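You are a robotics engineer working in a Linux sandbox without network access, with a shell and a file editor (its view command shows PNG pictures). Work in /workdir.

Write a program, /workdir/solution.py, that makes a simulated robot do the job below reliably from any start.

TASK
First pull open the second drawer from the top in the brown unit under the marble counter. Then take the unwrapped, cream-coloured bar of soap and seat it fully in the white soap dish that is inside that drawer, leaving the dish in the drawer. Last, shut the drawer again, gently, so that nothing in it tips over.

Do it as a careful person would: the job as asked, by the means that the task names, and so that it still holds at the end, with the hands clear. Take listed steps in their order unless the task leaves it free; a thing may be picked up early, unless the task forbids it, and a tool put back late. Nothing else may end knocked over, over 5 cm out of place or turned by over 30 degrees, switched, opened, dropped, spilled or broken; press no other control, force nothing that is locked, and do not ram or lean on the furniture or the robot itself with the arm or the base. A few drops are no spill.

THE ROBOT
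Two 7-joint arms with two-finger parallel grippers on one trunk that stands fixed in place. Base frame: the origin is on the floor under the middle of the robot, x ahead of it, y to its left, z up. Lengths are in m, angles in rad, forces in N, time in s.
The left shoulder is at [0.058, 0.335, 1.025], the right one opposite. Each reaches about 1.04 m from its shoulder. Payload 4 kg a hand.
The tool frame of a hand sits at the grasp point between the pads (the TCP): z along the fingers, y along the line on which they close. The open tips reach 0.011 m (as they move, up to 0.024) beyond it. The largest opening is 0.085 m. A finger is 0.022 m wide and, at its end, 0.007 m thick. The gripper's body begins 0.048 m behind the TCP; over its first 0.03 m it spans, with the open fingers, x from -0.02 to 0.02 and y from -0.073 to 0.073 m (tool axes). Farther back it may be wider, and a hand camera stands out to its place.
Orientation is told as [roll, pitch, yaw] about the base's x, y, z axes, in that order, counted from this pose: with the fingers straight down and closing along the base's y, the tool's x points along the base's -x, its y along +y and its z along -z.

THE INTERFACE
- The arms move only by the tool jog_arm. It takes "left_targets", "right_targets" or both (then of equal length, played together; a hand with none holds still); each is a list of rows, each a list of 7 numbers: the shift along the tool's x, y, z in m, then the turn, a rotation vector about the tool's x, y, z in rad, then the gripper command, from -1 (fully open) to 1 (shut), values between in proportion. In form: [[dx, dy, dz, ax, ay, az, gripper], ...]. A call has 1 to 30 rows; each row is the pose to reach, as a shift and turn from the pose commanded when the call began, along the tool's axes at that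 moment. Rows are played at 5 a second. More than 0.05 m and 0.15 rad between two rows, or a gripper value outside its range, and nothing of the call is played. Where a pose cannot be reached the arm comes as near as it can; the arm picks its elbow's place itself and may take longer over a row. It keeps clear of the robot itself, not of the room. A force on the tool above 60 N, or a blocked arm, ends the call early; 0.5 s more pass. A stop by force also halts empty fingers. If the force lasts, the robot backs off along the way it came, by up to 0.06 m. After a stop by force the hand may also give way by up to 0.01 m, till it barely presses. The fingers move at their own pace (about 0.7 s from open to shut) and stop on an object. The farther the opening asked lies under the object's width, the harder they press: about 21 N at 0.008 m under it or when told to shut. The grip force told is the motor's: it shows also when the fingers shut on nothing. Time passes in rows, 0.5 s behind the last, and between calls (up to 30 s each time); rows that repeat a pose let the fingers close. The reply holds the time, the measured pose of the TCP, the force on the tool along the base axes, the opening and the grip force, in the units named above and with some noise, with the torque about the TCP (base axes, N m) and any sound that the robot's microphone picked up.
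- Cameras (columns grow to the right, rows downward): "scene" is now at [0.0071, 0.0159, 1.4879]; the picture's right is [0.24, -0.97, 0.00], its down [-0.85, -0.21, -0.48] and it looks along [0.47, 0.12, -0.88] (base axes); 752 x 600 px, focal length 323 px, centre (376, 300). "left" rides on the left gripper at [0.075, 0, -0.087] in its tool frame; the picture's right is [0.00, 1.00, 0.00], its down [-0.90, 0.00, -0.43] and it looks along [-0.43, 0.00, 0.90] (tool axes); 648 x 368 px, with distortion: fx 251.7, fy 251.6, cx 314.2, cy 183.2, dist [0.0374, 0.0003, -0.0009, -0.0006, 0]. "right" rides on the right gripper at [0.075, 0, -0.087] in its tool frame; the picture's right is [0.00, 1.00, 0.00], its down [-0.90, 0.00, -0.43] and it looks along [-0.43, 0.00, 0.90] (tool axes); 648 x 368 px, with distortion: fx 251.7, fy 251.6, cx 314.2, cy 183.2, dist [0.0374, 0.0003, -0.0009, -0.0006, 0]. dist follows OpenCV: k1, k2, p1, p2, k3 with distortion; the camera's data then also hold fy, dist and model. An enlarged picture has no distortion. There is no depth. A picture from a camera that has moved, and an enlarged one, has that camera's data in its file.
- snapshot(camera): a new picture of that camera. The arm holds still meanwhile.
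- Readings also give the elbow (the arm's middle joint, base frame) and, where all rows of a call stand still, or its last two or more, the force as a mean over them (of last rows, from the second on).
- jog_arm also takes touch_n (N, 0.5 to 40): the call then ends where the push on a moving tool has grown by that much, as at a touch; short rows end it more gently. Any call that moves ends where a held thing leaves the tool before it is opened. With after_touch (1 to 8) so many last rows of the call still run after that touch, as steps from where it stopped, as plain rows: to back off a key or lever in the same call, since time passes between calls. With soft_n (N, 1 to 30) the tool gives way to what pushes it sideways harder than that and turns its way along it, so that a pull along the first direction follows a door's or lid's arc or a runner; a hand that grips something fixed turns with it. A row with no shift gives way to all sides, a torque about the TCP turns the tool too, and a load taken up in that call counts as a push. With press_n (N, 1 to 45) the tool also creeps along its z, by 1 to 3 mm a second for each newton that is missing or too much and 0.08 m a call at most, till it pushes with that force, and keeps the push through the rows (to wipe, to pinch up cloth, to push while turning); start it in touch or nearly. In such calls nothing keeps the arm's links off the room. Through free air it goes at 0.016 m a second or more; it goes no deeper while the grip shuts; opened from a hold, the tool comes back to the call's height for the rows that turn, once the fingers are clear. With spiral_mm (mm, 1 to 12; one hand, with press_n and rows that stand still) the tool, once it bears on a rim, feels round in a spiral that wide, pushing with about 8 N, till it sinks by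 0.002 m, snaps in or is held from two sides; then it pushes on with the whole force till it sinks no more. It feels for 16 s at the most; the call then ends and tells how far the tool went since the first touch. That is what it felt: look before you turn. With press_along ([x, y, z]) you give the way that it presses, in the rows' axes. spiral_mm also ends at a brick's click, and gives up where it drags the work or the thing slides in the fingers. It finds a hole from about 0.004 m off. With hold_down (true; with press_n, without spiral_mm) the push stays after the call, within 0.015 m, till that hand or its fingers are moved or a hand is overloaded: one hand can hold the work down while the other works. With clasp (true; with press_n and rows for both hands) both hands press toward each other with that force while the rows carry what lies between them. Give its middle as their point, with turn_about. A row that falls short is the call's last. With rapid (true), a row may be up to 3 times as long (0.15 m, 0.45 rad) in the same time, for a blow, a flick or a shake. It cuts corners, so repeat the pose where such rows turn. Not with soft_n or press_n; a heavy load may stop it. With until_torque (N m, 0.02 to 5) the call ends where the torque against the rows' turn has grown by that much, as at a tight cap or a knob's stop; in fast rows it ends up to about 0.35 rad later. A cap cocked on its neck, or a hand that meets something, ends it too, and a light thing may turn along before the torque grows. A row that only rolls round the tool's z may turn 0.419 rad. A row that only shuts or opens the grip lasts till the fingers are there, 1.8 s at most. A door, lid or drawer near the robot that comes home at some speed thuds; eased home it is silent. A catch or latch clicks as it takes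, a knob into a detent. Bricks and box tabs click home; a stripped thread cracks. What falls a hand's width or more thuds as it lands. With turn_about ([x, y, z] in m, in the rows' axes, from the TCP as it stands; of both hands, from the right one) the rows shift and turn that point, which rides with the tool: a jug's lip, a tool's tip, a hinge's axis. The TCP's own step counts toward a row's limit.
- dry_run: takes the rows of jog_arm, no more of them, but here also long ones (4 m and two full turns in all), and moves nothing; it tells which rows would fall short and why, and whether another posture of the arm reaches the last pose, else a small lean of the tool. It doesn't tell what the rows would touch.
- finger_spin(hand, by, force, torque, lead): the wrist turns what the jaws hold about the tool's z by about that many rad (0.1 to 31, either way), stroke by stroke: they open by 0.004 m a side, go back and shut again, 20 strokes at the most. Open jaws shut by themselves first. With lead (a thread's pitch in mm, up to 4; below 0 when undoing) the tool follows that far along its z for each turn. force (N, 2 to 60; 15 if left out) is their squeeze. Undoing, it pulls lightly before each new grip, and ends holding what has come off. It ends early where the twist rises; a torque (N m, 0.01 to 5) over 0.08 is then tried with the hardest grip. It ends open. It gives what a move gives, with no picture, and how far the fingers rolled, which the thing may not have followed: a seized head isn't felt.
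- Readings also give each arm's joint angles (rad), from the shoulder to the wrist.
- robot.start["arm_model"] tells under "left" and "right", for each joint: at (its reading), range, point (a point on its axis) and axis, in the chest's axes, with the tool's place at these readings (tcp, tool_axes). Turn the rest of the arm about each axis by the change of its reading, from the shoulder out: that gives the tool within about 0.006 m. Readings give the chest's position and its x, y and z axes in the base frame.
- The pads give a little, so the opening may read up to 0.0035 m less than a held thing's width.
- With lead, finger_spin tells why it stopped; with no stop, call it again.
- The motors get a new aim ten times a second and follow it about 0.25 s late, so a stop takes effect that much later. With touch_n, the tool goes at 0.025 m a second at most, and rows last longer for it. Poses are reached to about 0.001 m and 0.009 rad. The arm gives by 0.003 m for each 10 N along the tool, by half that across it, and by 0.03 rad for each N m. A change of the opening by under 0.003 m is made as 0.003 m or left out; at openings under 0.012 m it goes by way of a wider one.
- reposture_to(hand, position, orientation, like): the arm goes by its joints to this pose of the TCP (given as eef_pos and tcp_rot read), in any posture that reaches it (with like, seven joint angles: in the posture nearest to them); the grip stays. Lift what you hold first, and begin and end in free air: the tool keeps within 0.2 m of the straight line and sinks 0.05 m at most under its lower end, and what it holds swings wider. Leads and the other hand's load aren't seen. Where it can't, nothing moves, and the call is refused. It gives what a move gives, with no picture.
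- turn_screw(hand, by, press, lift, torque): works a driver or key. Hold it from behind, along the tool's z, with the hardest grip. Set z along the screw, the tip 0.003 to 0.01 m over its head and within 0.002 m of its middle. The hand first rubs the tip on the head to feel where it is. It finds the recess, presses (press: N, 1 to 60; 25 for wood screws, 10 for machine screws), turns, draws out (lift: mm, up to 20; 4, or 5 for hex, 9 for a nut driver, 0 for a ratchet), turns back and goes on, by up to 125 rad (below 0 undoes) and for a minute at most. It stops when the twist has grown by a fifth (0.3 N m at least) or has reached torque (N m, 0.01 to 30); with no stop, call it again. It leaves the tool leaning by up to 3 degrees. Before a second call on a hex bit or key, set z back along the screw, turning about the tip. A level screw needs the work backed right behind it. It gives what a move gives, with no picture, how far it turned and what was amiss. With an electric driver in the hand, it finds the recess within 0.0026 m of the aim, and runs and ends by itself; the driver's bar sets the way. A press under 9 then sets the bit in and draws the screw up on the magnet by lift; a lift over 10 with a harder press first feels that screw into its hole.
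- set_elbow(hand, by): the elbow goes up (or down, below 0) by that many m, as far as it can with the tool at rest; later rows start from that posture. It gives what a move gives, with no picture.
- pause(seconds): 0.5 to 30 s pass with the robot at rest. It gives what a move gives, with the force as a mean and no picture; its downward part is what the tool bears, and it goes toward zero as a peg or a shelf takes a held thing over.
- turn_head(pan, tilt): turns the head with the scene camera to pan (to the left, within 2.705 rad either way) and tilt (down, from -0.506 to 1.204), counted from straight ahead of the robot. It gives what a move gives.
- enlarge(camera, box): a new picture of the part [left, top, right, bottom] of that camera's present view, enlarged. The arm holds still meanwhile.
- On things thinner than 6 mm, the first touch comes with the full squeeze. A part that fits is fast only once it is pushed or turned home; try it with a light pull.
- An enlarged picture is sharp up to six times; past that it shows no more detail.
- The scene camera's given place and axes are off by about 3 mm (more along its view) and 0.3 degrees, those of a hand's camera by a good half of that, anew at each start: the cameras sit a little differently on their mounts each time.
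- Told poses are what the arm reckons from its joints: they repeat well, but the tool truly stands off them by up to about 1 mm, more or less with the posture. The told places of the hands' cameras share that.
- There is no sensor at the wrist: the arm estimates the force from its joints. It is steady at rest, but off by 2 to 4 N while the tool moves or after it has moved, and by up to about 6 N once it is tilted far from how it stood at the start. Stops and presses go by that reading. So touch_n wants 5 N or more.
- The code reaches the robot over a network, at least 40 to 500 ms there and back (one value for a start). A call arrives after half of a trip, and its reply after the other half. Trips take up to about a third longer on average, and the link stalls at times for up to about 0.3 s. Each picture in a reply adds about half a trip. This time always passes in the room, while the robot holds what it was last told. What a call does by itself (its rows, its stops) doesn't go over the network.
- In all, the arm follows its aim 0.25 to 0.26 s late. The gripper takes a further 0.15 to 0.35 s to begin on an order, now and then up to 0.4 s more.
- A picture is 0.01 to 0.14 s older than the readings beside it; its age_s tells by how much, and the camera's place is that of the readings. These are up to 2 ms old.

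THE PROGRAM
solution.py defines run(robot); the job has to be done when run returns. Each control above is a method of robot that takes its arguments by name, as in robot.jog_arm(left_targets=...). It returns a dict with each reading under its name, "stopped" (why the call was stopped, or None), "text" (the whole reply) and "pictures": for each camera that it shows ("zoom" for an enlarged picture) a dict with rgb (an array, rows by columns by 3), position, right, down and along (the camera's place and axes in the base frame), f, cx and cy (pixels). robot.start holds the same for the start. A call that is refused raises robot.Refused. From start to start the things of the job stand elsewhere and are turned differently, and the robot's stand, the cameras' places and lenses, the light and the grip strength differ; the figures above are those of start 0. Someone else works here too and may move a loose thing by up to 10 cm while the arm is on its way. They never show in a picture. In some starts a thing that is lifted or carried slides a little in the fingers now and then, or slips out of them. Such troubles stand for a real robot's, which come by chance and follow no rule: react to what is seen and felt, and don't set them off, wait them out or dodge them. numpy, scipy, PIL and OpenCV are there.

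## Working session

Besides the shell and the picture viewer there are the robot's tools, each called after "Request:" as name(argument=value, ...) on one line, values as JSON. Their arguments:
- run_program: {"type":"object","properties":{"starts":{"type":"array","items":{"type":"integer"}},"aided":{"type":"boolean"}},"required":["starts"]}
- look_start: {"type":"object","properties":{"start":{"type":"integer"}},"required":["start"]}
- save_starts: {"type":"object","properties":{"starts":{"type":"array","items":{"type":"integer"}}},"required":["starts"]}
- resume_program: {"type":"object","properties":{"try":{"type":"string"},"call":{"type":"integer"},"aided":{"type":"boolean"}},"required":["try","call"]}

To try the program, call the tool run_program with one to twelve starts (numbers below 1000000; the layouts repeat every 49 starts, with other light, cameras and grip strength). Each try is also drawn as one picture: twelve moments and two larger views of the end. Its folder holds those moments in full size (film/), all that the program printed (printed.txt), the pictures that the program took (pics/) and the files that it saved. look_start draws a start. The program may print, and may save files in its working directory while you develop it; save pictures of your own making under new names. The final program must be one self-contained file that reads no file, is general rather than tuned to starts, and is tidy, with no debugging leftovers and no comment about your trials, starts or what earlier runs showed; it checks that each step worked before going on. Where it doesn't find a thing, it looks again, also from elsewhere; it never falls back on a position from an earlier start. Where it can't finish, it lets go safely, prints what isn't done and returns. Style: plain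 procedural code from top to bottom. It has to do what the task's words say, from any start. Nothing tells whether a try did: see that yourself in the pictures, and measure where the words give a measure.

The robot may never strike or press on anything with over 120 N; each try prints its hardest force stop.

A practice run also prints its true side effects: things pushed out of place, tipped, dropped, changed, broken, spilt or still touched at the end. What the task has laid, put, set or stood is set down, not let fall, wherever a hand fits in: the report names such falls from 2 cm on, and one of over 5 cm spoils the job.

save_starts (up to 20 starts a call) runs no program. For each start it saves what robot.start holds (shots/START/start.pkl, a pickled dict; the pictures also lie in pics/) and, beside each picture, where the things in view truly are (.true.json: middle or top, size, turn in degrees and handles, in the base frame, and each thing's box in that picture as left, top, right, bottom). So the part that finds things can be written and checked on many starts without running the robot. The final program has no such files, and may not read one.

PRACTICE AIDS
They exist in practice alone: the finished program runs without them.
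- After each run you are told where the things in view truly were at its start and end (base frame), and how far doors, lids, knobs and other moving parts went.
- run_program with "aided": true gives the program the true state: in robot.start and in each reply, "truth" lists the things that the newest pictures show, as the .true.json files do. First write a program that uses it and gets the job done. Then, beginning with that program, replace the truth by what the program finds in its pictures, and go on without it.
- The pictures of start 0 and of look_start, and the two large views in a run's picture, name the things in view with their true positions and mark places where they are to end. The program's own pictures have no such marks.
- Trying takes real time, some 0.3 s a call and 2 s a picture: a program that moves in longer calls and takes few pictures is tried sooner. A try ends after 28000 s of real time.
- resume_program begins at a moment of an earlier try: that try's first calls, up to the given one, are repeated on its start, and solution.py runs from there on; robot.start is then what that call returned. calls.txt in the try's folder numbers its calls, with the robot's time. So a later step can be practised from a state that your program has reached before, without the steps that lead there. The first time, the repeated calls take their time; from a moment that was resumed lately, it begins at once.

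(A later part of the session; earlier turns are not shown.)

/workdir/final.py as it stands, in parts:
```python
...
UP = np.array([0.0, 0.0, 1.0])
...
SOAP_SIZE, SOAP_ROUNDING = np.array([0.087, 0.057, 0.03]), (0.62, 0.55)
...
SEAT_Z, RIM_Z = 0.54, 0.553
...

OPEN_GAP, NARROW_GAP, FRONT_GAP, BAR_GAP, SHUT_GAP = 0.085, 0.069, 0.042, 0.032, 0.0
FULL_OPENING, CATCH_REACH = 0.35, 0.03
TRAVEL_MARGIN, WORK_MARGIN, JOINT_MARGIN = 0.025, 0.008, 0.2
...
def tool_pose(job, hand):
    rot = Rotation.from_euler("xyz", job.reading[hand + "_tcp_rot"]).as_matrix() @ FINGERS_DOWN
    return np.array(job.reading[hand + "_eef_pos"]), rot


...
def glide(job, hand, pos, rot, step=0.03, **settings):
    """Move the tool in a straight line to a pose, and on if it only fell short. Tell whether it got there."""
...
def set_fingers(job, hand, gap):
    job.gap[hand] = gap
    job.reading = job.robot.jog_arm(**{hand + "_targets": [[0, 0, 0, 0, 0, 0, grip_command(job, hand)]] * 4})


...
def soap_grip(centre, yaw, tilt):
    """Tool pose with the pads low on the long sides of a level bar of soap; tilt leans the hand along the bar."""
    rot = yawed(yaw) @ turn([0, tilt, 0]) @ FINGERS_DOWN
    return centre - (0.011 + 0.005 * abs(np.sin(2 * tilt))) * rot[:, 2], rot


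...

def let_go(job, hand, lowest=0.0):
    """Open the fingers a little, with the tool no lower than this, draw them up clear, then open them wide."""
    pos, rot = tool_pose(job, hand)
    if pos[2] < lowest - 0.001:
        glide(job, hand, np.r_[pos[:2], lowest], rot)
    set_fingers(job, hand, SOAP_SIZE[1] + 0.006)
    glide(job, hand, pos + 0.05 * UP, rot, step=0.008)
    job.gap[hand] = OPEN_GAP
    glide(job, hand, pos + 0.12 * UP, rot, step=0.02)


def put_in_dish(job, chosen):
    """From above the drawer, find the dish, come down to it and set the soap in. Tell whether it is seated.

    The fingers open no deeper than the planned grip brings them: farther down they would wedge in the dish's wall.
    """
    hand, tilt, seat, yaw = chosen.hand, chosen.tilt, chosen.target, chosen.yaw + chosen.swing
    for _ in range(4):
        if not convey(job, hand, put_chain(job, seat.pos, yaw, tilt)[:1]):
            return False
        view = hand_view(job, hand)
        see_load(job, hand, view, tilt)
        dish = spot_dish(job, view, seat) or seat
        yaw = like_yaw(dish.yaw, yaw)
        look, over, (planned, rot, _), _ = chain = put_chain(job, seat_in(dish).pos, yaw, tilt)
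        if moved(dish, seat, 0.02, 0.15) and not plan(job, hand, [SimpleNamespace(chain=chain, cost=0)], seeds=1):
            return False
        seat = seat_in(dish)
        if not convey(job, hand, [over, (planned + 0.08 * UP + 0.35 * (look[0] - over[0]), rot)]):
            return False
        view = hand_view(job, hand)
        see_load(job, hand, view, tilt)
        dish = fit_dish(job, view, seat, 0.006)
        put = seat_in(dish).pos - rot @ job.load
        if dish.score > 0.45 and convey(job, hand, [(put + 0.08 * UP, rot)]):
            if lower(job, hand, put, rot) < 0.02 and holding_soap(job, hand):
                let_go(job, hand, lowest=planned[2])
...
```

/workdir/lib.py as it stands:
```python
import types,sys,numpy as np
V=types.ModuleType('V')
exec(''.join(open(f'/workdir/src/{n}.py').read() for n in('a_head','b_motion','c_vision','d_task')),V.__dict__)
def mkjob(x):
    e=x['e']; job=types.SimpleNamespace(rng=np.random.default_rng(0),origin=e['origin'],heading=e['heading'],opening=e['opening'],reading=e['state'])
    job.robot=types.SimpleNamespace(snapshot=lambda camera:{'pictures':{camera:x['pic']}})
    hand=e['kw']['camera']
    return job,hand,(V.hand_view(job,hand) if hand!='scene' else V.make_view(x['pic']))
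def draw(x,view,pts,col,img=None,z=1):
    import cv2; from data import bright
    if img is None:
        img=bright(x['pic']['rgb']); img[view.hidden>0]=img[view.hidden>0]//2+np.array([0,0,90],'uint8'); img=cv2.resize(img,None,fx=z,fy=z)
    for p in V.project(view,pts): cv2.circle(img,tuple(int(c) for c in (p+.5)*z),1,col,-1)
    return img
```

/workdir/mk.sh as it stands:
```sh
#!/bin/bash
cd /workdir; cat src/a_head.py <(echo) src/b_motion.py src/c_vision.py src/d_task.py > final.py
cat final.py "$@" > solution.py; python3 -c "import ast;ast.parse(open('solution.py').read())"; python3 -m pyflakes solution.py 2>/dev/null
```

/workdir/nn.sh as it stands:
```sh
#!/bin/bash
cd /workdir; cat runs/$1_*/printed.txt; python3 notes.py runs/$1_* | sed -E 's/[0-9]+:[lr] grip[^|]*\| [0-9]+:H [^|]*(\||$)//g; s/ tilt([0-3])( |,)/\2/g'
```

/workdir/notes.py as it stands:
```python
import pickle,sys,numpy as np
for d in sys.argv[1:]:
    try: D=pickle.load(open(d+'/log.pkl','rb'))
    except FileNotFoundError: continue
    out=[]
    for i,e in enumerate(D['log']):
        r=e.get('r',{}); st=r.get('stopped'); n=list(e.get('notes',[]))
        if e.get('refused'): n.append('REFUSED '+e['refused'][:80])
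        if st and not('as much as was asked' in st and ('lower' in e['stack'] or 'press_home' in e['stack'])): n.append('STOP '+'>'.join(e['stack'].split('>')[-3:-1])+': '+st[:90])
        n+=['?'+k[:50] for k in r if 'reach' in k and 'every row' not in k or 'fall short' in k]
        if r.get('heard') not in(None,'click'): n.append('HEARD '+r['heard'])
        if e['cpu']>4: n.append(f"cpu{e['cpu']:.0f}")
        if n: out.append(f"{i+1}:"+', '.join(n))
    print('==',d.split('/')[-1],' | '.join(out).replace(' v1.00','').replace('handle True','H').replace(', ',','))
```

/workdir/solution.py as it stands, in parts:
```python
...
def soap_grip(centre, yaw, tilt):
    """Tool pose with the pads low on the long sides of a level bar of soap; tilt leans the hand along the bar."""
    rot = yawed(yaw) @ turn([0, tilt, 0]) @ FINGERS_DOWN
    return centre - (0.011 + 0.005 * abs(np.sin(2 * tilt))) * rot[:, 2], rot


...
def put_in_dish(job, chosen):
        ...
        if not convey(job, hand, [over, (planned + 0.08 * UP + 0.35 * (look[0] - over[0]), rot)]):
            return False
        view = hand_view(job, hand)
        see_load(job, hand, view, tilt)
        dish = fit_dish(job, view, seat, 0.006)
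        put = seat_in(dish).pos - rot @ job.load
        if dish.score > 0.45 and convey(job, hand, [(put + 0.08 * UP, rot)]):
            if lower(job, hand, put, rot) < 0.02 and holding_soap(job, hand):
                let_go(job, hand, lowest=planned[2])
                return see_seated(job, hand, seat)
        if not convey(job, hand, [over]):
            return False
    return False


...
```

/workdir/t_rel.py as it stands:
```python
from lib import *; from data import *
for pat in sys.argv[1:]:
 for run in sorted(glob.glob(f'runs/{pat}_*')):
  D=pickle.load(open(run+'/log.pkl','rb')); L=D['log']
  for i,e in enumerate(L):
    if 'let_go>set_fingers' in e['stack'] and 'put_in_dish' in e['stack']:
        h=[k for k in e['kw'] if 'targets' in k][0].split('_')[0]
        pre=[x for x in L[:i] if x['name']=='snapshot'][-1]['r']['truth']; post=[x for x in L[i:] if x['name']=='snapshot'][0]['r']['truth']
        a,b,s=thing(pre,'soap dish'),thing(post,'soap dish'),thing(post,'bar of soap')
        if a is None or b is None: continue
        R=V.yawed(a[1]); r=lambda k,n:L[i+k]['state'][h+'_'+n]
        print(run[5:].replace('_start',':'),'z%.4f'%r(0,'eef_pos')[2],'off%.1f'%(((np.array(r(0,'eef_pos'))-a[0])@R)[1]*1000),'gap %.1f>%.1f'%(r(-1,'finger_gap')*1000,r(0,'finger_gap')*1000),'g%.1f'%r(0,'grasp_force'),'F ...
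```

Request:
run_program(starts=[75,66,9], aided=true)

```text
start 75: the program ran to its end; ended at 159 s after 82 calls; force stops 0; side effects: none; picture: runs/024_start75/film.png
truly, at the start (base frame, m): second vanity drawer middle [0.87, 0.258, 0.538], slid to 0.0 (shut 0.0, open 0.575); bar of soap middle [0.856, 0.15, 0.763], turned 46.0 degrees
truly, at the end (base frame, m): second vanity drawer middle [0.87, 0.258, 0.538], slid to 0.0 (shut 0.0, open 0.575); bar of soap middle [0.77, 0.214, 0.555], turned 135.0 degrees; soap dish middle [0.767, 0.215, 0.542], turned -44.0 degrees; lid middle [0.655, 0.283, 0.578], turned -45.0 degrees; body butter jar middle [0.655, 0.283, 0.555], turned -45.0 degrees; top vanity drawer middle [0.87, 0.258, 0.653], slid to 0.0 (shut 0.0, open 0.575); medicine box middle [0.966, 0.099, 0.561], turned -40.0 degrees; lid middle [0.853, 0.326, 0.578], turned -45.0 degrees; clay mask jar middle [0.853, 0.326, 0.555], turned -45.0 degrees; medicine box middle [0.998, 0.131, 0.561], turned -48.0 degrees; third vanity drawer middle [0.87, 0.258, 0.423], slid to 0.0 (shut 0.0, open 0.575); blue cloth middle [1.056, 0.231, 0.749], its own corners [[1.054, 0.024, 0.749], [1.255, 0.221, 0.749], [1.06, 0.427, 0.749], [0.859, 0.23, 0.749]], 100% lying open
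truly, parts that move: second vanity drawer slides from 0 (shut) to 575 (open) mm: 0 at the start, 0 to 341.5 on the way, 0 at the end; top vanity drawer slides from 0 (shut) to 575 (open) mm: 0 at the start, 0 to 0 on the way, 0 at the end; third vanity drawer slides from 0 (shut) to 575 (open) mm: 0 at the start, 0 to 0 on the way, 0 at the end; bottom vanity drawer slides from 0 (shut) to 575 (open) mm: 0 at the start, 0 to 0 on the way, 0 at the end

start 66: the program ran to its end; ended at 224 s after 128 calls; force stops 0; side effects: none; picture: runs/024_start66/film.png
truly, at the start (base frame, m): second vanity drawer middle [1.048, -0.183, 0.538], slid to 0.0 (shut 0.0, open 0.575); bar of soap middle [0.854, 0.03, 0.763], turned -7.0 degrees
truly, at the end (base frame, m): second vanity drawer middle [1.048, -0.183, 0.538], slid to 0.0 (shut 0.0, open 0.575); bar of soap middle [0.946, -0.15, 0.555], turned -5.0 degrees; soap dish middle [0.945, -0.152, 0.542], turned 175.0 degrees; lid middle [0.913, -0.013, 0.578], turned -90.0 degrees; top vanity drawer middle [1.048, -0.183, 0.653], slid to 0.0 (shut 0.0, open 0.575); medicine box middle [1.003, -0.363, 0.561], turned -85.0 degrees; lid middle [1.083, -0.123, 0.578], turned -90.0 degrees; clay mask jar middle [1.083, -0.123, 0.555], turned -90.0 degrees; medicine box middle [1.048, -0.363, 0.561], turned -93.0 degrees; third vanity drawer middle [1.048, -0.183, 0.423], slid to 0.0 (shut 0.0, open 0.575); blue cloth middle [1.159, -0.334, 0.749], its own corners [[1.012, -0.479, 0.749], [1.293, -0.481, 0.749], [1.301, -0.198, 0.749], [1.02, -0.195, 0.749]], 100% lying open
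truly, parts that move: second vanity drawer slides from 0 (shut) to 575 (open) mm: 0 at the start, 0 to 345.3 on the way, 0 at the end; top vanity drawer slides from 0 (shut) to 575 (open) mm: 0 at the start, 0 to 0 on the way, 0 at the end; third vanity drawer slides from 0 (shut) to 575 (open) mm: 0 at the start, 0 to 0 on the way, 0 at the end; bottom vanity drawer slides from 0 (shut) to 575 (open) mm: 0 at the start, 0 to 0 on the way, 0 at the end

start 9: the program ran to its end; ended at 122 s after 62 calls; force stops 0; side effects: none; picture: runs/024_start9/film.png
truly, at the start (base frame, m): second vanity drawer middle [0.941, 0.47, 0.538], slid to 0.0 (shut 0.0, open 0.575); bar of soap middle [0.756, 0.5, 0.763], turned -36.0 degrees
truly, at the end (base frame, m): second vanity drawer middle [0.941, 0.47, 0.538], slid to -0.0 (shut 0.0, open 0.575); bar of soap middle [0.834, 0.427, 0.555], turned -29.0 degrees; soap dish middle [0.832, 0.428, 0.542], turned -30.0 degrees; lid middle [0.725, 0.495, 0.578], turned -45.0 degrees; top vanity drawer middle [0.941, 0.47, 0.653], slid to 0.0 (shut 0.0, open 0.575); medicine box middle [1.036, 0.312, 0.561], turned -40.0 degrees; lid middle [0.923, 0.538, 0.578], turned -45.0 degrees; medicine box middle [1.068, 0.343, 0.561], turned -48.0 degrees; third vanity drawer middle [0.941, 0.47, 0.423], slid to 0.0 (shut 0.0, open 0.575); clay mask jar middle [0.923, 0.538, 0.555], turned -45.0 degrees
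truly, parts that move: second vanity drawer slides from 0 (shut) to 575 (open) mm: 0 at the start, 0 to 345.4 on the way, -0 at the end; top vanity drawer slides from 0 (shut) to 575 (open) mm: 0 at the start, 0 to 0 on the way, 0 at the end; third vanity drawer slides from 0 (shut) to 575 (open) mm: 0 at the start, 0 to 0 on the way, 0 at the end; bottom vanity drawer slides from 0 (shut) to 575 (open) mm: 0 at the start, 0 to 0 on the way, 0 at the end
```

```bash
cd /workdir && python3 t_rel.py 024; python3 showlog.py odd runs/024_* | cut -c1-200; ./nn.sh 024 | grep -o -E '== [0-9a-z_]*|[0-9]+:load[^|]*|[0-9]+:lower[^|]*|[0-9]+:[lr] [^|]*' | cut -c1-60 | tr '\n' ';'
```

```text
024:66 z0.5682 off-0.4 gap 53.2>62.7 g0.1 Fz [1.1, 0.4, -0.8] dish [0, 0] soap [-1, -2, 13]
024:75 z0.5663 off2.5 gap 53.6>63.6 g0.0 Fz [2.2, 0.6, -0.7] dish [0, 1] soap [2, 2, 13]
024:9 z0.5676 off-1.3 gap 53.9>63.3 g0.0 Fz [-2.4, -0.4, 0.1] dish [0, -2] soap [2, 1, 13]
== runs/024_start66 cpu max 2.6
68 jog_a convey>glide>jog t119 r [0.813, -0.08, 0.807] F[0.8, -1.1, -0.5] g0.0 o0.345  stopped in row 3 (right hand): the held thing left the tool; the commanded pose is now the measured one 
== runs/024_start75 cpu max 2.8
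== runs/024_start9 cpu max 1.7
== 024_start66;36:l tilt-35 relay ;43:r tilt-35 relay ;49:load [3,0,13] true [3,0,15] ;54:lower 7.7 ;61:r tilt-20 ;67:load [-1,0,15] true [1,1,14] ;75:r tilt-20 ;81:load [-1,0,14] true [1,0,15] ;85:load [1,0,14] true [0,1,15],dish s0.64 v0.79 e[1,0] 0d ;88:load [-1,0,14] true [1,0,15],hover s0.77 v0.62 e[-1,0] 2d;91:lower -0.4 ;== 024_start75;24:r tilt50 relay ;30:load [-1,0,15] true [1,0,19] ;35:lower 1.0 ;43:l ;49:load [0,0,11] true [-2,1,12] ;53:load [2,0,11] true [-2,-1,12],dish s0.71 v0.70 e[4,-2] -0;56:load [3,0,11] true [-2,-1,12],hover s0.79 v0.42 e[3,-3] 1;59:lower 0.3 ;== 024_start9;24:l tilt-10 ;30:load [0,0,13] true [-1,0,13] ;34:load [0,0,13] true [-2,0,13],dish s0.64 e[1,1] 0d ;37:load [0,0,13] true [-2,0,13],hover s0.84 v0.50 e[-1,1] -1;40:lower -0.4 ;
```

```bash
cd /workdir && sed -i 's/(0.011 + 0.005 \* abs(np.sin(2 \* tilt)))/(0.008 + 0.003 * abs(np.sin(2 * tilt)))/; s/lowest=planned\[2\])/lowest=planned[2] + 0.003 + 0.002 * abs(np.sin(2 * tilt)))/' solution.py && grep -n 'np.sin(2 \* tilt)' solution.py
```

```text
910:    return centre - (0.008 + 0.003 * abs(np.sin(2 * tilt))) * rot[:, 2], rot
1048:                let_go(job, hand, lowest=planned[2] + 0.003 + 0.002 * abs(np.sin(2 * tilt)))
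```

Request:
run_program(starts=[66,17,20], aided=true)

```text
start 66: the program ran to its end; ended at 212 s after 117 calls; force stops 0; side effects: none; picture: runs/025_start66/film.png
truly, at the start (base frame, m): second vanity drawer middle [1.048, -0.183, 0.538], slid to 0.0 (shut 0.0, open 0.575); bar of soap middle [0.854, 0.03, 0.763], turned -7.0 degrees
truly, at the end (base frame, m): second vanity drawer middle [1.048, -0.183, 0.538], slid to 0.0 (shut 0.0, open 0.575); bar of soap middle [0.947, -0.149, 0.555], turned -5.0 degrees; soap dish middle [0.945, -0.151, 0.542], turned 175.0 degrees; lid middle [0.913, -0.013, 0.578], turned -90.0 degrees; top vanity drawer middle [1.048, -0.183, 0.653], slid to 0.0 (shut 0.0, open 0.575); medicine box middle [1.003, -0.363, 0.561], turned -85.0 degrees; lid middle [1.083, -0.123, 0.578], turned -90.0 degrees; clay mask jar middle [1.083, -0.123, 0.555], turned -90.0 degrees; medicine box middle [1.048, -0.363, 0.561], turned -93.0 degrees; third vanity drawer middle [1.048, -0.183, 0.423], slid to 0.0 (shut 0.0, open 0.575)
truly, parts that move: second vanity drawer slides from 0 (shut) to 575 (open) mm: 0 at the start, 0 to 344.4 on the way, 0 at the end; top vanity drawer slides from 0 (shut) to 575 (open) mm: 0 at the start, 0 to 0 on the way, 0 at the end; third vanity drawer slides from 0 (shut) to 575 (open) mm: 0 at the start, 0 to 0 on the way, 0 at the end; bottom vanity drawer slides from 0 (shut) to 575 (open) mm: 0 at the start, 0 to 0 on the way, 0 at the end

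start 17: the program ran to its end; ended at 185 s after 92 calls; force stops 0; side effects: none; picture: runs/025_start17/film.png
truly, at the start (base frame, m): second vanity drawer middle [1.048, -0.183, 0.538], slid to 0.0 (shut 0.0, open 0.575); bar of soap middle [0.854, 0.03, 0.763], turned -7.0 degrees
truly, at the end (base frame, m): second vanity drawer middle [1.048, -0.183, 0.538], slid to 0.0 (shut 0.0, open 0.575); bar of soap middle [0.948, -0.15, 0.555], turned -5.0 degrees; soap dish middle [0.945, -0.152, 0.542], turned 175.0 degrees; lid middle [0.913, -0.013, 0.578], turned -90.0 degrees; top vanity drawer middle [1.048, -0.183, 0.653], slid to 0.0 (shut 0.0, open 0.575); medicine box middle [1.003, -0.363, 0.561], turned -85.0 degrees; lid middle [1.083, -0.123, 0.578], turned -90.0 degrees; medicine box middle [1.048, -0.363, 0.561], turned -93.0 degrees; third vanity drawer middle [1.048, -0.183, 0.423], slid to 0.0 (shut 0.0, open 0.575); clay mask jar middle [1.083, -0.123, 0.555], turned -90.0 degrees
truly, parts that move: second vanity drawer slides from 0 (shut) to 575 (open) mm: 0 at the start, 0 to 346.8 on the way, 0 at the end; top vanity drawer slides from 0 (shut) to 575 (open) mm: 0 at the start, 0 to 0 on the way, 0 at the end; third vanity drawer slides from 0 (shut) to 575 (open) mm: 0 at the start, 0 to 0 on the way, 0 at the end; bottom vanity drawer slides from 0 (shut) to 575 (open) mm: 0 at the start, 0 to 0 on the way, 0 at the end

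start 20: the program ran to its end; ended at 156 s after 71 calls; force stops 0; side effects: none; picture: runs/025_start20/film.png
truly, at the start (base frame, m): second vanity drawer middle [0.87, 0.4, 0.538], slid to 0.0 (shut 0.0, open 0.575); bar of soap middle [0.735, 0.217, 0.763], turned 159.0 degrees; top vanity drawer middle [0.87, 0.4, 0.653], slid to 0.0 (shut 0.0, open 0.575)
truly, at the end (base frame, m): second vanity drawer middle [0.87, 0.4, 0.538], slid to 0.0 (shut 0.0, open 0.575); bar of soap middle [0.904, 0.149, 0.555], turned 167.0 degrees; lid middle [0.655, 0.425, 0.578], turned -45.0 degrees; soap dish middle [0.903, 0.15, 0.542], turned -11.0 degrees; top vanity drawer middle [0.87, 0.4, 0.653], slid to 0.0 (shut 0.0, open 0.575); medicine box middle [0.966, 0.241, 0.561], turned -40.0 degrees; lid middle [0.853, 0.467, 0.578], turned -45.0 degrees; medicine box middle [0.998, 0.273, 0.561], turned -48.0 degrees; third vanity drawer middle [0.87, 0.4, 0.423], slid to 0.0 (shut 0.0, open 0.575); clay mask jar middle [0.853, 0.467, 0.555], turned -45.0 degrees
truly, parts that move: second vanity drawer slides from 0 (shut) to 575 (open) mm: 0 at the start, 0 to 341.4 on the way, 0 at the end; top vanity drawer slides from 0 (shut) to 575 (open) mm: 0 at the start, 0 to 0 on the way, 0 at the end; third vanity drawer slides from 0 (shut) to 575 (open) mm: 0 at the start, 0 to 0 on the way, 0 at the end; bottom vanity drawer slides from 0 (shut) to 575 (open) mm: 0 at the start, 0 to 0 on the way, 0 at the end
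```

```bash
cd /workdir && python3 t_rel.py 025; python3 showlog.py odd runs/025_* | cut -c1-200; ./nn.sh 025 | grep -o -E '== [0-9a-z_]*|[0-9]+:load[^|]*|[0-9]+:lower[^|]*|[0-9]+:[lr] [^|]*' | cut -c1-42 | tr '\n' ';'
```

```text
025:17 z0.5682 off-0.4 gap 54.0>62.8 g0.1 Fz [-1.0, 0.1, -0.9] dish [0, 0] soap [-3, -2, 13]
025:20 z0.5678 off3.2 gap 53.5>62.7 g0.1 Fz [0.6, 1.7, 0.4] dish [-1, 3] soap [1, 0, 13]
025:66 z0.5686 off-0.8 gap 53.2>63.6 g0.1 Fz [-0.9, -0.9, 0.7] dish [0, -1] soap [-2, -2, 13]
== runs/025_start17 cpu max 2.3
== runs/025_start20 cpu max 2.2
== runs/025_start66 cpu max 2.5
== 025_start17;36:l tilt-35 relay ;44:l tilt-20 ;50:load [2,0,9] true [-1,0,11] ;54:load [1,0,10] true [-1,-1,11],dish s0.6;57:load [2,0,9] true [-1,0,11],hover s0.75;60:lower 0.1 ;== 025_start20;20:l tilt10 ;28:l tilt20 ;34:l tilt20 ;40:load [-1,0,10] true [1,0,12] ;44:load [2,0,11] true [1,0,11] tilt4,dish ;47:load [1,0,10] true [1,0,12] tilt4,hover;50:lower 1.6 ;== 025_start66;36:l tilt-35 relay ;42:load [-1,0,12] true [3,0,9] ;47:lower 3.1 ;55:r tilt-20 ;63:r tilt-20 ;69:load [0,0,10] true [1,0,10] ;73:load [1,0,9] true [1,0,10],dish s0.71 v;76:load [1,0,9] true [1,0,10],hover s0.79 ;79:lower -1.4 ;
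```

```bash
cd /workdir && python3 - <<'E'
p='src/d_task.py'; s=open(p).read()
s=s.replace("(0.011 + 0.005 * abs(np.sin(2 * tilt)))","(0.008 + 0.004 * abs(tilt))")
old=s[s.index("def let_go(job, hand, lowest"):s.index("    set_fingers(job, hand, SOAP_SIZE[1] + 0.006)")]
new='''def let_go(job, hand, lowest=0.0):
    """Open the fingers a little, with their tips no lower than this, draw them up clear, then open them wide."""
    pos, rot = tool_pose(job, hand)
    too_low = lowest - pos[2] + np.abs(rot[2]) @ FINGERTIP_CORNER
    if too_low > 0.001:
        glide(job, hand, pos + too_low * UP, rot)
'''
s=s.replace(old,new)
s=s.replace("The fingers open no deeper than the planned grip brings them: farther down they would wedge in the dish's wall.",
            "The fingertips open only a little under the rim: farther down they would wedge in the dish's sloping wall.")
s=s.replace("lowest=planned[2]","lowest=RIM_Z - 0.006")
s=s.replace("look, over, (planned, rot, _), _ = chain =","look, over, (put, rot, _), _ = chain =").replace("[over, (planned + 0.08","[over, (put + 0.08")
open(p,'w').write(s)
p='src/a_head.py'; s=open(p).read()
s=s.replace('''
OPEN_GAP, NARROW_GAP''','''
# How far a fingertip's corner stands out from the TCP, in tool axes, with the soap between the pads.
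FINGERTIP_CORNER = np.array([0.011, 0.0, 0.019])

OPEN_GAP, NARROW_GAP''')
open(p,'w').write(s)
E
./mk.sh src/z_dev.py; awk 'length>120' final.py; sed -n '/^def let_go/,/^def put_back/p' final.py
```

```text
def let_go(job, hand, lowest=0.0):
    """Open the fingers a little, with their tips no lower than this, draw them up clear, then open them wide."""
    pos, rot = tool_pose(job, hand)
    too_low = lowest - pos[2] + np.abs(rot[2]) @ FINGERTIP_CORNER
    if too_low > 0.001:
        glide(job, hand, pos + too_low * UP, rot)
    set_fingers(job, hand, SOAP_SIZE[1] + 0.006)
    glide(job, hand, pos + 0.05 * UP, rot, step=0.008)
    job.gap[hand] = OPEN_GAP
    glide(job, hand, pos + 0.12 * UP, rot, step=0.02)


def put_in_dish(job, chosen):
    """From above the drawer, find the dish, come down to it and set the soap in. Tell whether it is seated.

    The fingertips open only a little under the rim: farther down they would wedge in the dish's sloping wall.
    """
    hand, tilt, seat, yaw = chosen.hand, chosen.tilt, chosen.target, chosen.yaw + chosen.swing
    for _ in range(4):
        if not convey(job, hand, put_chain(job, seat.pos, yaw, tilt)[:1]):
            return False
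        view = hand_view(job, hand)
        see_load(job, hand, view, tilt)
        dish = spot_dish(job, view, seat) or seat
        yaw = like_yaw(dish.yaw, yaw)
        look, over, (put, rot, _), _ = chain = put_chain(job, seat_in(dish).pos, yaw, tilt)
        if moved(dish, seat, 0.02, 0.15) and not plan(job, hand, [SimpleNamespace(chain=chain, cost=0)], seeds=1):
            return False
        seat = seat_in(dish)
        if not convey(job, hand, [over, (put + 0.08 * UP + 0.35 * (look[0] - over[0]), rot)]):
            return False
        view = hand_view(job, hand)
        see_load(job, hand, view, tilt)
        dish = fit_dish(job, view, seat, 0.006)
        put = seat_in(dish).pos - rot @ job.load
        if dish.score > 0.45 and convey(job, hand, [(put + 0.08 * UP, rot)]):
            if lower(job, hand, put, rot) < 0.02 and holding_soap(job, hand):
                let_go(job, hand, lowest=RIM_Z - 0.006)
                return see_seated(job, hand, seat)
        if not convey(job, hand, [over]):
            return False
    return False


def put_back(job, hand, chain):
```

Request:
run_program(starts=[27,51,68,31,79,77,63,69], aided=true)

```text
start 27: the program ran to its end; ended at 226 s after 112 calls; force stops 0; side effects: none; picture: runs/026_start27/film.png
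truly, at the start (base frame, m): second vanity drawer middle [0.941, 0.329, 0.538], slid to 0.0 (shut 0.0, open 0.575); bar of soap middle [0.781, 0.191, 0.763], turned -45.0 degrees
truly, at the end (base frame, m): second vanity drawer middle [0.941, 0.329, 0.538], slid to 0.0 (shut 0.0, open 0.575); bar of soap middle [0.936, 0.138, 0.555], turned 41.0 degrees; soap dish middle [0.932, 0.133, 0.542], turned 42.0 degrees; lid middle [0.725, 0.354, 0.578], turned -45.0 degrees; body butter jar middle [0.725, 0.354, 0.555], turned -45.0 degrees; top vanity drawer middle [0.941, 0.329, 0.653], slid to 0.0 (shut 0.0, open 0.575); medicine box middle [1.037, 0.17, 0.561], turned -40.0 degrees; lid middle [0.923, 0.396, 0.578], turned -45.0 degrees; medicine box middle [1.068, 0.202, 0.561], turned -48.0 degrees; clay mask jar middle [0.923, 0.396, 0.555], turned -45.0 degrees; third vanity drawer middle [0.941, 0.329, 0.423], slid to 0.0 (shut 0.0, open 0.575); blue cloth middle [1.126, 0.301, 0.749], its own corners [[1.125, 0.095, 0.749], [1.325, 0.292, 0.749], [1.131, 0.497, 0.749], [0.929, 0.3, 0.749]], 100% lying open
truly, parts that move: second vanity drawer slides from 0 (shut) to 575 (open) mm: 0 at the start, 0 to 342.2 on the way, 0 at the end; top vanity drawer slides from 0 (shut) to 575 (open) mm: 0 at the start, 0 to 0 on the way, 0 at the end; third vanity drawer slides from 0 (shut) to 575 (open) mm: 0 at the start, 0 to 0 on the way, 0 at the end; bottom vanity drawer slides from 0 (shut) to 575 (open) mm: 0 at the start, 0 to 0 on the way, 0 at the end; socket switch turns from -7 (shut) to 7 (open) degrees: -7 at the start, -7 to -7 on the way, -7 at the end

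start 51: the program ran to its end; ended at 175 s after 80 calls; force stops 0; side effects: none; picture: runs/026_start51/film.png
truly, at the start (base frame, m): second vanity drawer middle [0.941, 0.187, 0.538], slid to 0.0 (shut 0.0, open 0.575); bar of soap middle [0.912, 0.075, 0.763], turned 153.0 degrees
truly, at the end (base frame, m): second vanity drawer middle [0.941, 0.187, 0.538], slid to 0.0 (shut 0.0, open 0.575); bar of soap middle [0.859, 0.05, 0.555], turned -158.0 degrees; soap dish middle [0.857, 0.052, 0.542], turned -159.0 degrees; lid middle [0.725, 0.212, 0.578], turned -45.0 degrees; body butter jar middle [0.725, 0.212, 0.555], turned -45.0 degrees; top vanity drawer middle [0.941, 0.187, 0.653], slid to 0.0 (shut 0.0, open 0.575); medicine box middle [1.037, 0.028, 0.561], turned -40.0 degrees; medicine box middle [1.068, 0.06, 0.561], turned -48.0 degrees; third vanity drawer middle [0.941, 0.187, 0.423], slid to 0.0 (shut 0.0, open 0.575)
truly, parts that move: second vanity drawer slides from 0 (shut) to 575 (open) mm: 0 at the start, 0 to 343.8 on the way, 0 at the end; top vanity drawer slides from 0 (shut) to 575 (open) mm: 0 at the start, 0 to 0 on the way, 0 at the end; third vanity drawer slides from 0 (shut) to 575 (open) mm: 0 at the start, 0 to 0 on the way, 0 at the end; bottom vanity drawer slides from 0 (shut) to 575 (open) mm: 0 at the start, 0 to 0 on the way, 0 at the end; socket switch turns from -7 (shut) to 7 (open) degrees: -7 at the start, -7 to -7 on the way, -7 at the end; spray bottle trigger turns from 0 (shut) to 20 (open) degrees: -0 at the start, -0 to -0 on the way, -0 at the end

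start 68: the program ran to its end; ended at 120 s after 59 calls; force stops 0; side effects: none; picture: runs/026_start68/film.png
truly, at the start (base frame, m): second vanity drawer middle [0.941, 0.329, 0.538], slid to 0.0 (shut 0.0, open 0.575); bar of soap middle [0.794, 0.178, 0.763], turned -179.0 degrees
truly, at the end (base frame, m): second vanity drawer middle [0.941, 0.329, 0.538], slid to 0.0 (shut 0.0, open 0.575); bar of soap middle [0.937, 0.121, 0.555], turned 113.0 degrees; soap dish middle [0.935, 0.127, 0.542], turned 113.0 degrees; lid middle [0.725, 0.354, 0.578], turned -45.0 degrees; body butter jar middle [0.725, 0.354, 0.555], turned -45.0 degrees; top vanity drawer middle [0.941, 0.329, 0.653], slid to 0.0 (shut 0.0, open 0.575); medicine box middle [1.037, 0.17, 0.561], turned -40.0 degrees; lid middle [0.923, 0.396, 0.578], turned -45.0 degrees; clay mask jar middle [0.923, 0.396, 0.555], turned -45.0 degrees; third vanity drawer middle [0.941, 0.329, 0.423], slid to 0.0 (shut 0.0, open 0.575); medicine box middle [1.068, 0.202, 0.561], turned -48.0 degrees
truly, parts that move: second vanity drawer slides from 0 (shut) to 575 (open) mm: 0 at the start, 0 to 344.4 on the way, 0 at the end; top vanity drawer slides from 0 (shut) to 575 (open) mm: 0 at the start, 0 to 0 on the way, 0 at the end; third vanity drawer slides from 0 (shut) to 575 (open) mm: 0 at the start, 0 to 0 on the way, 0 at the end; bottom vanity drawer slides from 0 (shut) to 575 (open) mm: 0 at the start, 0 to 0 on the way, 0 at the end; socket switch turns from -7 (shut) to 7 (open) degrees: -7 at the start, -7 to -7 on the way, -7 at the end

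start 31: the program ran to its end; ended at 204 s after 96 calls; force stops 0; side effects: none; picture: runs/026_start31/film.png
truly, at the start (base frame, m): second vanity drawer middle [0.799, 0.4, 0.538], slid to 0.0 (shut 0.0, open 0.575); bar of soap middle [0.655, 0.207, 0.763], turned -160.0 degrees
truly, at the end (base frame, m): second vanity drawer middle [0.799, 0.4, 0.538], slid to 0.0 (shut 0.0, open 0.575); bar of soap middle [0.807, 0.162, 0.555], turned -178.0 degrees; soap dish middle [0.806, 0.163, 0.542], turned 2.0 degrees; lid middle [0.584, 0.424, 0.578], turned -45.0 degrees; body butter jar middle [0.584, 0.424, 0.555], turned -45.0 degrees; top vanity drawer middle [0.799, 0.4, 0.653], slid to 0.0 (shut 0.0, open 0.575); medicine box middle [0.895, 0.241, 0.561], turned -40.0 degrees; lid middle [0.782, 0.467, 0.578], turned -45.0 degrees; medicine box middle [0.927, 0.273, 0.561], turned -48.0 degrees; clay mask jar middle [0.782, 0.467, 0.555], turned -45.0 degrees; third vanity drawer middle [0.799, 0.4, 0.423], slid to 0.0 (shut 0.0, open 0.575)
truly, parts that move: second vanity drawer slides from 0 (shut) to 575 (open) mm: 0 at the start, 0 to 342.2 on the way, 0 at the end; top vanity drawer slides from 0 (shut) to 575 (open) mm: 0 at the start, 0 to 0 on the way, 0 at the end; third vanity drawer slides from 0 (shut) to 575 (open) mm: 0 at the start, 0 to 0 on the way, 0 at the end; bottom vanity drawer slides from 0 (shut) to 575 (open) mm: 0 at the start, 0 to 0 on the way, 0 at the end

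start 79: the program ran to its end; ended at 206 s after 92 calls; force stops 0; side effects: none; picture: runs/026_start79/film.png
truly, at the start (base frame, m): second vanity drawer middle [0.799, 0.329, 0.538], slid to 0.0 (shut 0.0, open 0.575); bar of soap middle [0.542, 0.336, 0.763], turned 21.0 degrees
truly, at the end (base frame, m): second vanity drawer middle [0.799, 0.329, 0.538], slid to 0.0 (shut 0.0, open 0.575); bar of soap middle [0.78, 0.137, 0.555], turned 47.0 degrees; soap dish middle [0.786, 0.143, 0.542], turned -132.0 degrees; lid middle [0.584, 0.354, 0.578], turned -45.0 degrees; body butter jar middle [0.584, 0.354, 0.555], turned -45.0 degrees; top vanity drawer middle [0.799, 0.329, 0.653], slid to 0.0 (shut 0.0, open 0.575); medicine box middle [0.895, 0.17, 0.561], turned -40.0 degrees; lid middle [0.782, 0.396, 0.578], turned -45.0 degrees; clay mask jar middle [0.782, 0.396, 0.555], turned -45.0 degrees; third vanity drawer middle [0.799, 0.329, 0.423], slid to 0.0 (shut 0.0, open 0.575); medicine box middle [0.927, 0.202, 0.561], turned -48.0 degrees
truly, parts that move: second vanity drawer slides from 0 (shut) to 575 (open) mm: 0 at the start, 0 to 337.3 on the way, 0 at the end; top vanity drawer slides from 0 (shut) to 575 (open) mm: 0 at the start, 0 to 0 on the way, 0 at the end; third vanity drawer slides from 0 (shut) to 575 (open) mm: 0 at the start, 0 to 0 on the way, 0 at the end; bottom vanity drawer slides from 0 (shut) to 575 (open) mm: 0 at the start, 0 to 0 on the way, 0 at the end

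start 77: the program ran to its end; ended at 186 s after 99 calls; force stops 0; side effects: none; picture: runs/026_start77/film.png
truly, at the start (base frame, m): second vanity drawer middle [0.799, 0.4, 0.538], slid to 0.0 (shut 0.0, open 0.575); bar of soap middle [0.546, 0.479, 0.763], turned 111.0 degrees; top vanity drawer middle [0.799, 0.4, 0.653], slid to 0.0 (shut 0.0, open 0.575)
truly, at the end (base frame, m): second vanity drawer middle [0.799, 0.4, 0.538], slid to 0.0 (shut 0.0, open 0.575); bar of soap middle [0.777, 0.189, 0.555], turned 47.0 degrees; soap dish middle [0.778, 0.188, 0.542], turned -134.0 degrees; lid middle [0.584, 0.424, 0.578], turned -45.0 degrees; top vanity drawer middle [0.799, 0.4, 0.653], slid to 0.0 (shut 0.0, open 0.575); medicine box middle [0.895, 0.241, 0.561], turned -40.0 degrees; lid middle [0.782, 0.467, 0.578], turned -45.0 degrees; medicine box middle [0.927, 0.273, 0.561], turned -48.0 degrees; third vanity drawer middle [0.799, 0.4, 0.423], slid to 0.0 (shut 0.0, open 0.575); clay mask jar middle [0.782, 0.467, 0.555], turned -45.0 degrees
truly, parts that move: second vanity drawer slides from 0 (shut) to 575 (open) mm: 0 at the start, 0 to 346.2 on the way, 0 at the end; top vanity drawer slides from 0 (shut) to 575 (open) mm: 0 at the start, 0 to 0 on the way, 0 at the end; third vanity drawer slides from 0 (shut) to 575 (open) mm: 0 at the start, 0 to 0 on the way, 0 at the end; bottom vanity drawer slides from 0 (shut) to 575 (open) mm: 0 at the start, 0 to 0 on the way, 0 at the end

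start 63: the program ran to its end; ended at 252 s after 120 calls; force stops 0; side effects: none; picture: runs/026_start63/film.png
truly, at the start (base frame, m): second vanity drawer middle [0.948, -0.183, 0.538], slid to 0.0 (shut 0.0, open 0.575); bar of soap middle [0.766, 0.181, 0.763], turned -25.0 degrees
truly, at the end (base frame, m): second vanity drawer middle [0.948, -0.183, 0.538], slid to 0.0 (shut 0.0, open 0.575); bar of soap middle [0.871, -0.206, 0.555], turned -68.0 degrees; lid middle [0.813, -0.013, 0.578], turned -90.0 degrees; soap dish middle [0.869, -0.206, 0.542], turned -69.0 degrees; socket switch middle [1.07, -0.485, 1.147], turned to -7.0 degrees (shut -7.0, open 7.0); top vanity drawer middle [0.948, -0.183, 0.653], slid to 0.0 (shut 0.0, open 0.575); medicine box middle [0.903, -0.363, 0.561], turned -85.0 degrees; lid middle [0.983, -0.123, 0.578], turned -90.0 degrees; clay mask jar middle [0.983, -0.123, 0.555], turned -90.0 degrees; third vanity drawer middle [0.948, -0.183, 0.423], slid to 0.0 (shut 0.0, open 0.575); medicine box middle [0.948, -0.363, 0.561], turned -93.0 degrees
truly, parts that move: second vanity drawer slides from 0 (shut) to 575 (open) mm: 0 at the start, 0 to 349.1 on the way, 0 at the end; top vanity drawer slides from 0 (shut) to 575 (open) mm: 0 at the start, 0 to 0 on the way, 0 at the end; third vanity drawer slides from 0 (shut) to 575 (open) mm: 0 at the start, 0 to 0 on the way, 0 at the end; bottom vanity drawer slides from 0 (shut) to 575 (open) mm: 0 at the start, 0 to 0 on the way, 0 at the end; socket switch turns from -7 (shut) to 7 (open) degrees: -7 at the start, -7 to -7 on the way, -7 at the end

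start 69: the program ran to its end; ended at 153 s after 71 calls; force stops 0; side effects: none; picture: runs/026_start69/film.png
truly, at the start (base frame, m): second vanity drawer middle [0.87, 0.4, 0.538], slid to 0.0 (shut 0.0, open 0.575); bar of soap middle [0.735, 0.217, 0.763], turned 159.0 degrees
truly, at the end (base frame, m): second vanity drawer middle [0.87, 0.4, 0.538], slid to 0.0 (shut 0.0, open 0.575); bar of soap middle [0.904, 0.146, 0.555], turned 169.0 degrees; soap dish top [0.903, 0.146, 0.54], turned -10.0 degrees; lid middle [0.655, 0.425, 0.578], turned -45.0 degrees; body butter jar middle [0.655, 0.425, 0.555], turned -45.0 degrees; soap dish middle [0.903, 0.146, 0.542], turned -10.0 degrees; top vanity drawer middle [0.87, 0.4, 0.653], slid to 0.0 (shut 0.0, open 0.575); medicine box middle [0.966, 0.241, 0.561], turned -40.0 degrees; lid middle [0.853, 0.467, 0.578], turned -45.0 degrees; medicine box middle [0.998, 0.273, 0.561], turned -48.0 degrees; clay mask jar middle [0.853, 0.467, 0.555], turned -45.0 degrees; third vanity drawer middle [0.87, 0.4, 0.423], slid to 0.0 (shut 0.0, open 0.575)
truly, parts that move: second vanity drawer slides from 0 (shut) to 575 (open) mm: 0 at the start, 0 to 346.3 on the way, 0 at the end; top vanity drawer slides from 0 (shut) to 575 (open) mm: 0 at the start, 0 to 0 on the way, 0 at the end; third vanity drawer slides from 0 (shut) to 575 (open) mm: 0 at the start, 0 to 0 on the way, 0 at the end; bottom vanity drawer slides from 0 (shut) to 575 (open) mm: 0 at the start, 0 to 0 on the way, 0 at the end; socket switch turns from -7 (shut) to 7 (open) degrees: -7 at the start, -7 to -7 on the way, -7 at the end; spray bottle trigger turns from 0 (shut) to 20 (open) degrees: -0 at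 the start, -0 to -0 on the way, -0 at the end
```

```bash
cd /workdir && python3 t_rel.py 026; python3 showlog.py odd runs/026_* | cut -c1-200; ./nn.sh 026 | grep -o -E '== [0-9a-z_]*|[0-9]+:lower[^|]*|[0-9]+:[lr] [^|]*|seated [TF]' | cut -c1-42 | tr '\n' ';'
```

```text
026:27 z0.5683 off0.8 gap 53.1>63.7 g0.1 Fz [-0.8, 0.5, 0.1] dish [-1, 1] soap [6, 1, 13]
026:31 z0.5666 off2.3 gap 53.6>62.7 g0.0 Fz [-0.5, 1.6, -0.4] dish [0, 2] soap [1, -1, 13]
026:51 z0.5687 off-1.1 gap 53.6>62.8 g0.1 Fz [-3.3, -0.4, -0.9] dish [1, -1] soap [-1, 3, 13]
026:63 z0.5682 off0.2 gap 53.2>63.3 g0.0 Fz [-0.8, -0.3, 0.2] dish [0, 0] soap [1, 2, 13]
026:68 z0.5684 off-1.9 gap 53.6>63.7 g0.0 Fz [0.1, 0.9, 0.2] dish [0, -1] soap [-7, 0, 13]
026:69 z0.5670 off-1.6 gap 54.2>63.2 g0.2 Fz [-1.6, -0.6, -2.3] dish [0, -1] soap [2, 0, 13]
026:77 z0.5661 off-0.6 gap 54.1>63.2 g0.0 Fz [-0.7, -0.1, -1.2] dish [1, -1] soap [0, -1, 13]
026:79 z0.5667 off2.5 gap 53.5>63.6 g0.1 Fz [-2.3, 0.2, -1.4] dish [0, 3] soap [8, -1, 13]
== runs/026_start27 cpu max 5.0
== runs/026_start31 cpu max 3.0
== runs/026_start51 cpu max 2.5
== runs/026_start63 cpu max 3.4
== runs/026_start68 cpu max 2.0
== runs/026_start69 cpu max 2.3
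== runs/026_start77 cpu max 3.4
21 repos stroke>begin>travel it found no way there; nothing moved  
== runs/026_start79 cpu max 4.1
== 026_start27;22:l tilt-20 relay ;33:lower -0.7 ;43:r tilt25 ;54:l tilt-20 relay ;65:lower -0.4 ;73:r tilt25 ;89:lower -0.3 ;seated T;== 026_start31;39:l ;47:l ;63:lower 0.0 ;seated T;== 026_start51;20:l tilt-35 relay ;31:lower -0.5 ;41:r tilt20 ;57:lower -1.3 ;seated T;== 026_start63;54:l tilt10 ;61:l tilt-10 ;77:lower 0.2 ;seated T;== 026_start68;22:l tilt-20 ;38:lower 1.2 ;seated T;== 026_start69;22:l tilt-10 ;34:l tilt-10 ;50:lower 0.7 ;seated T;== 026_start77;42:l ;50:l ;66:lower 0.2 ;seated T;== 026_start79;43:l ;59:lower -0.2 ;seated T;
```

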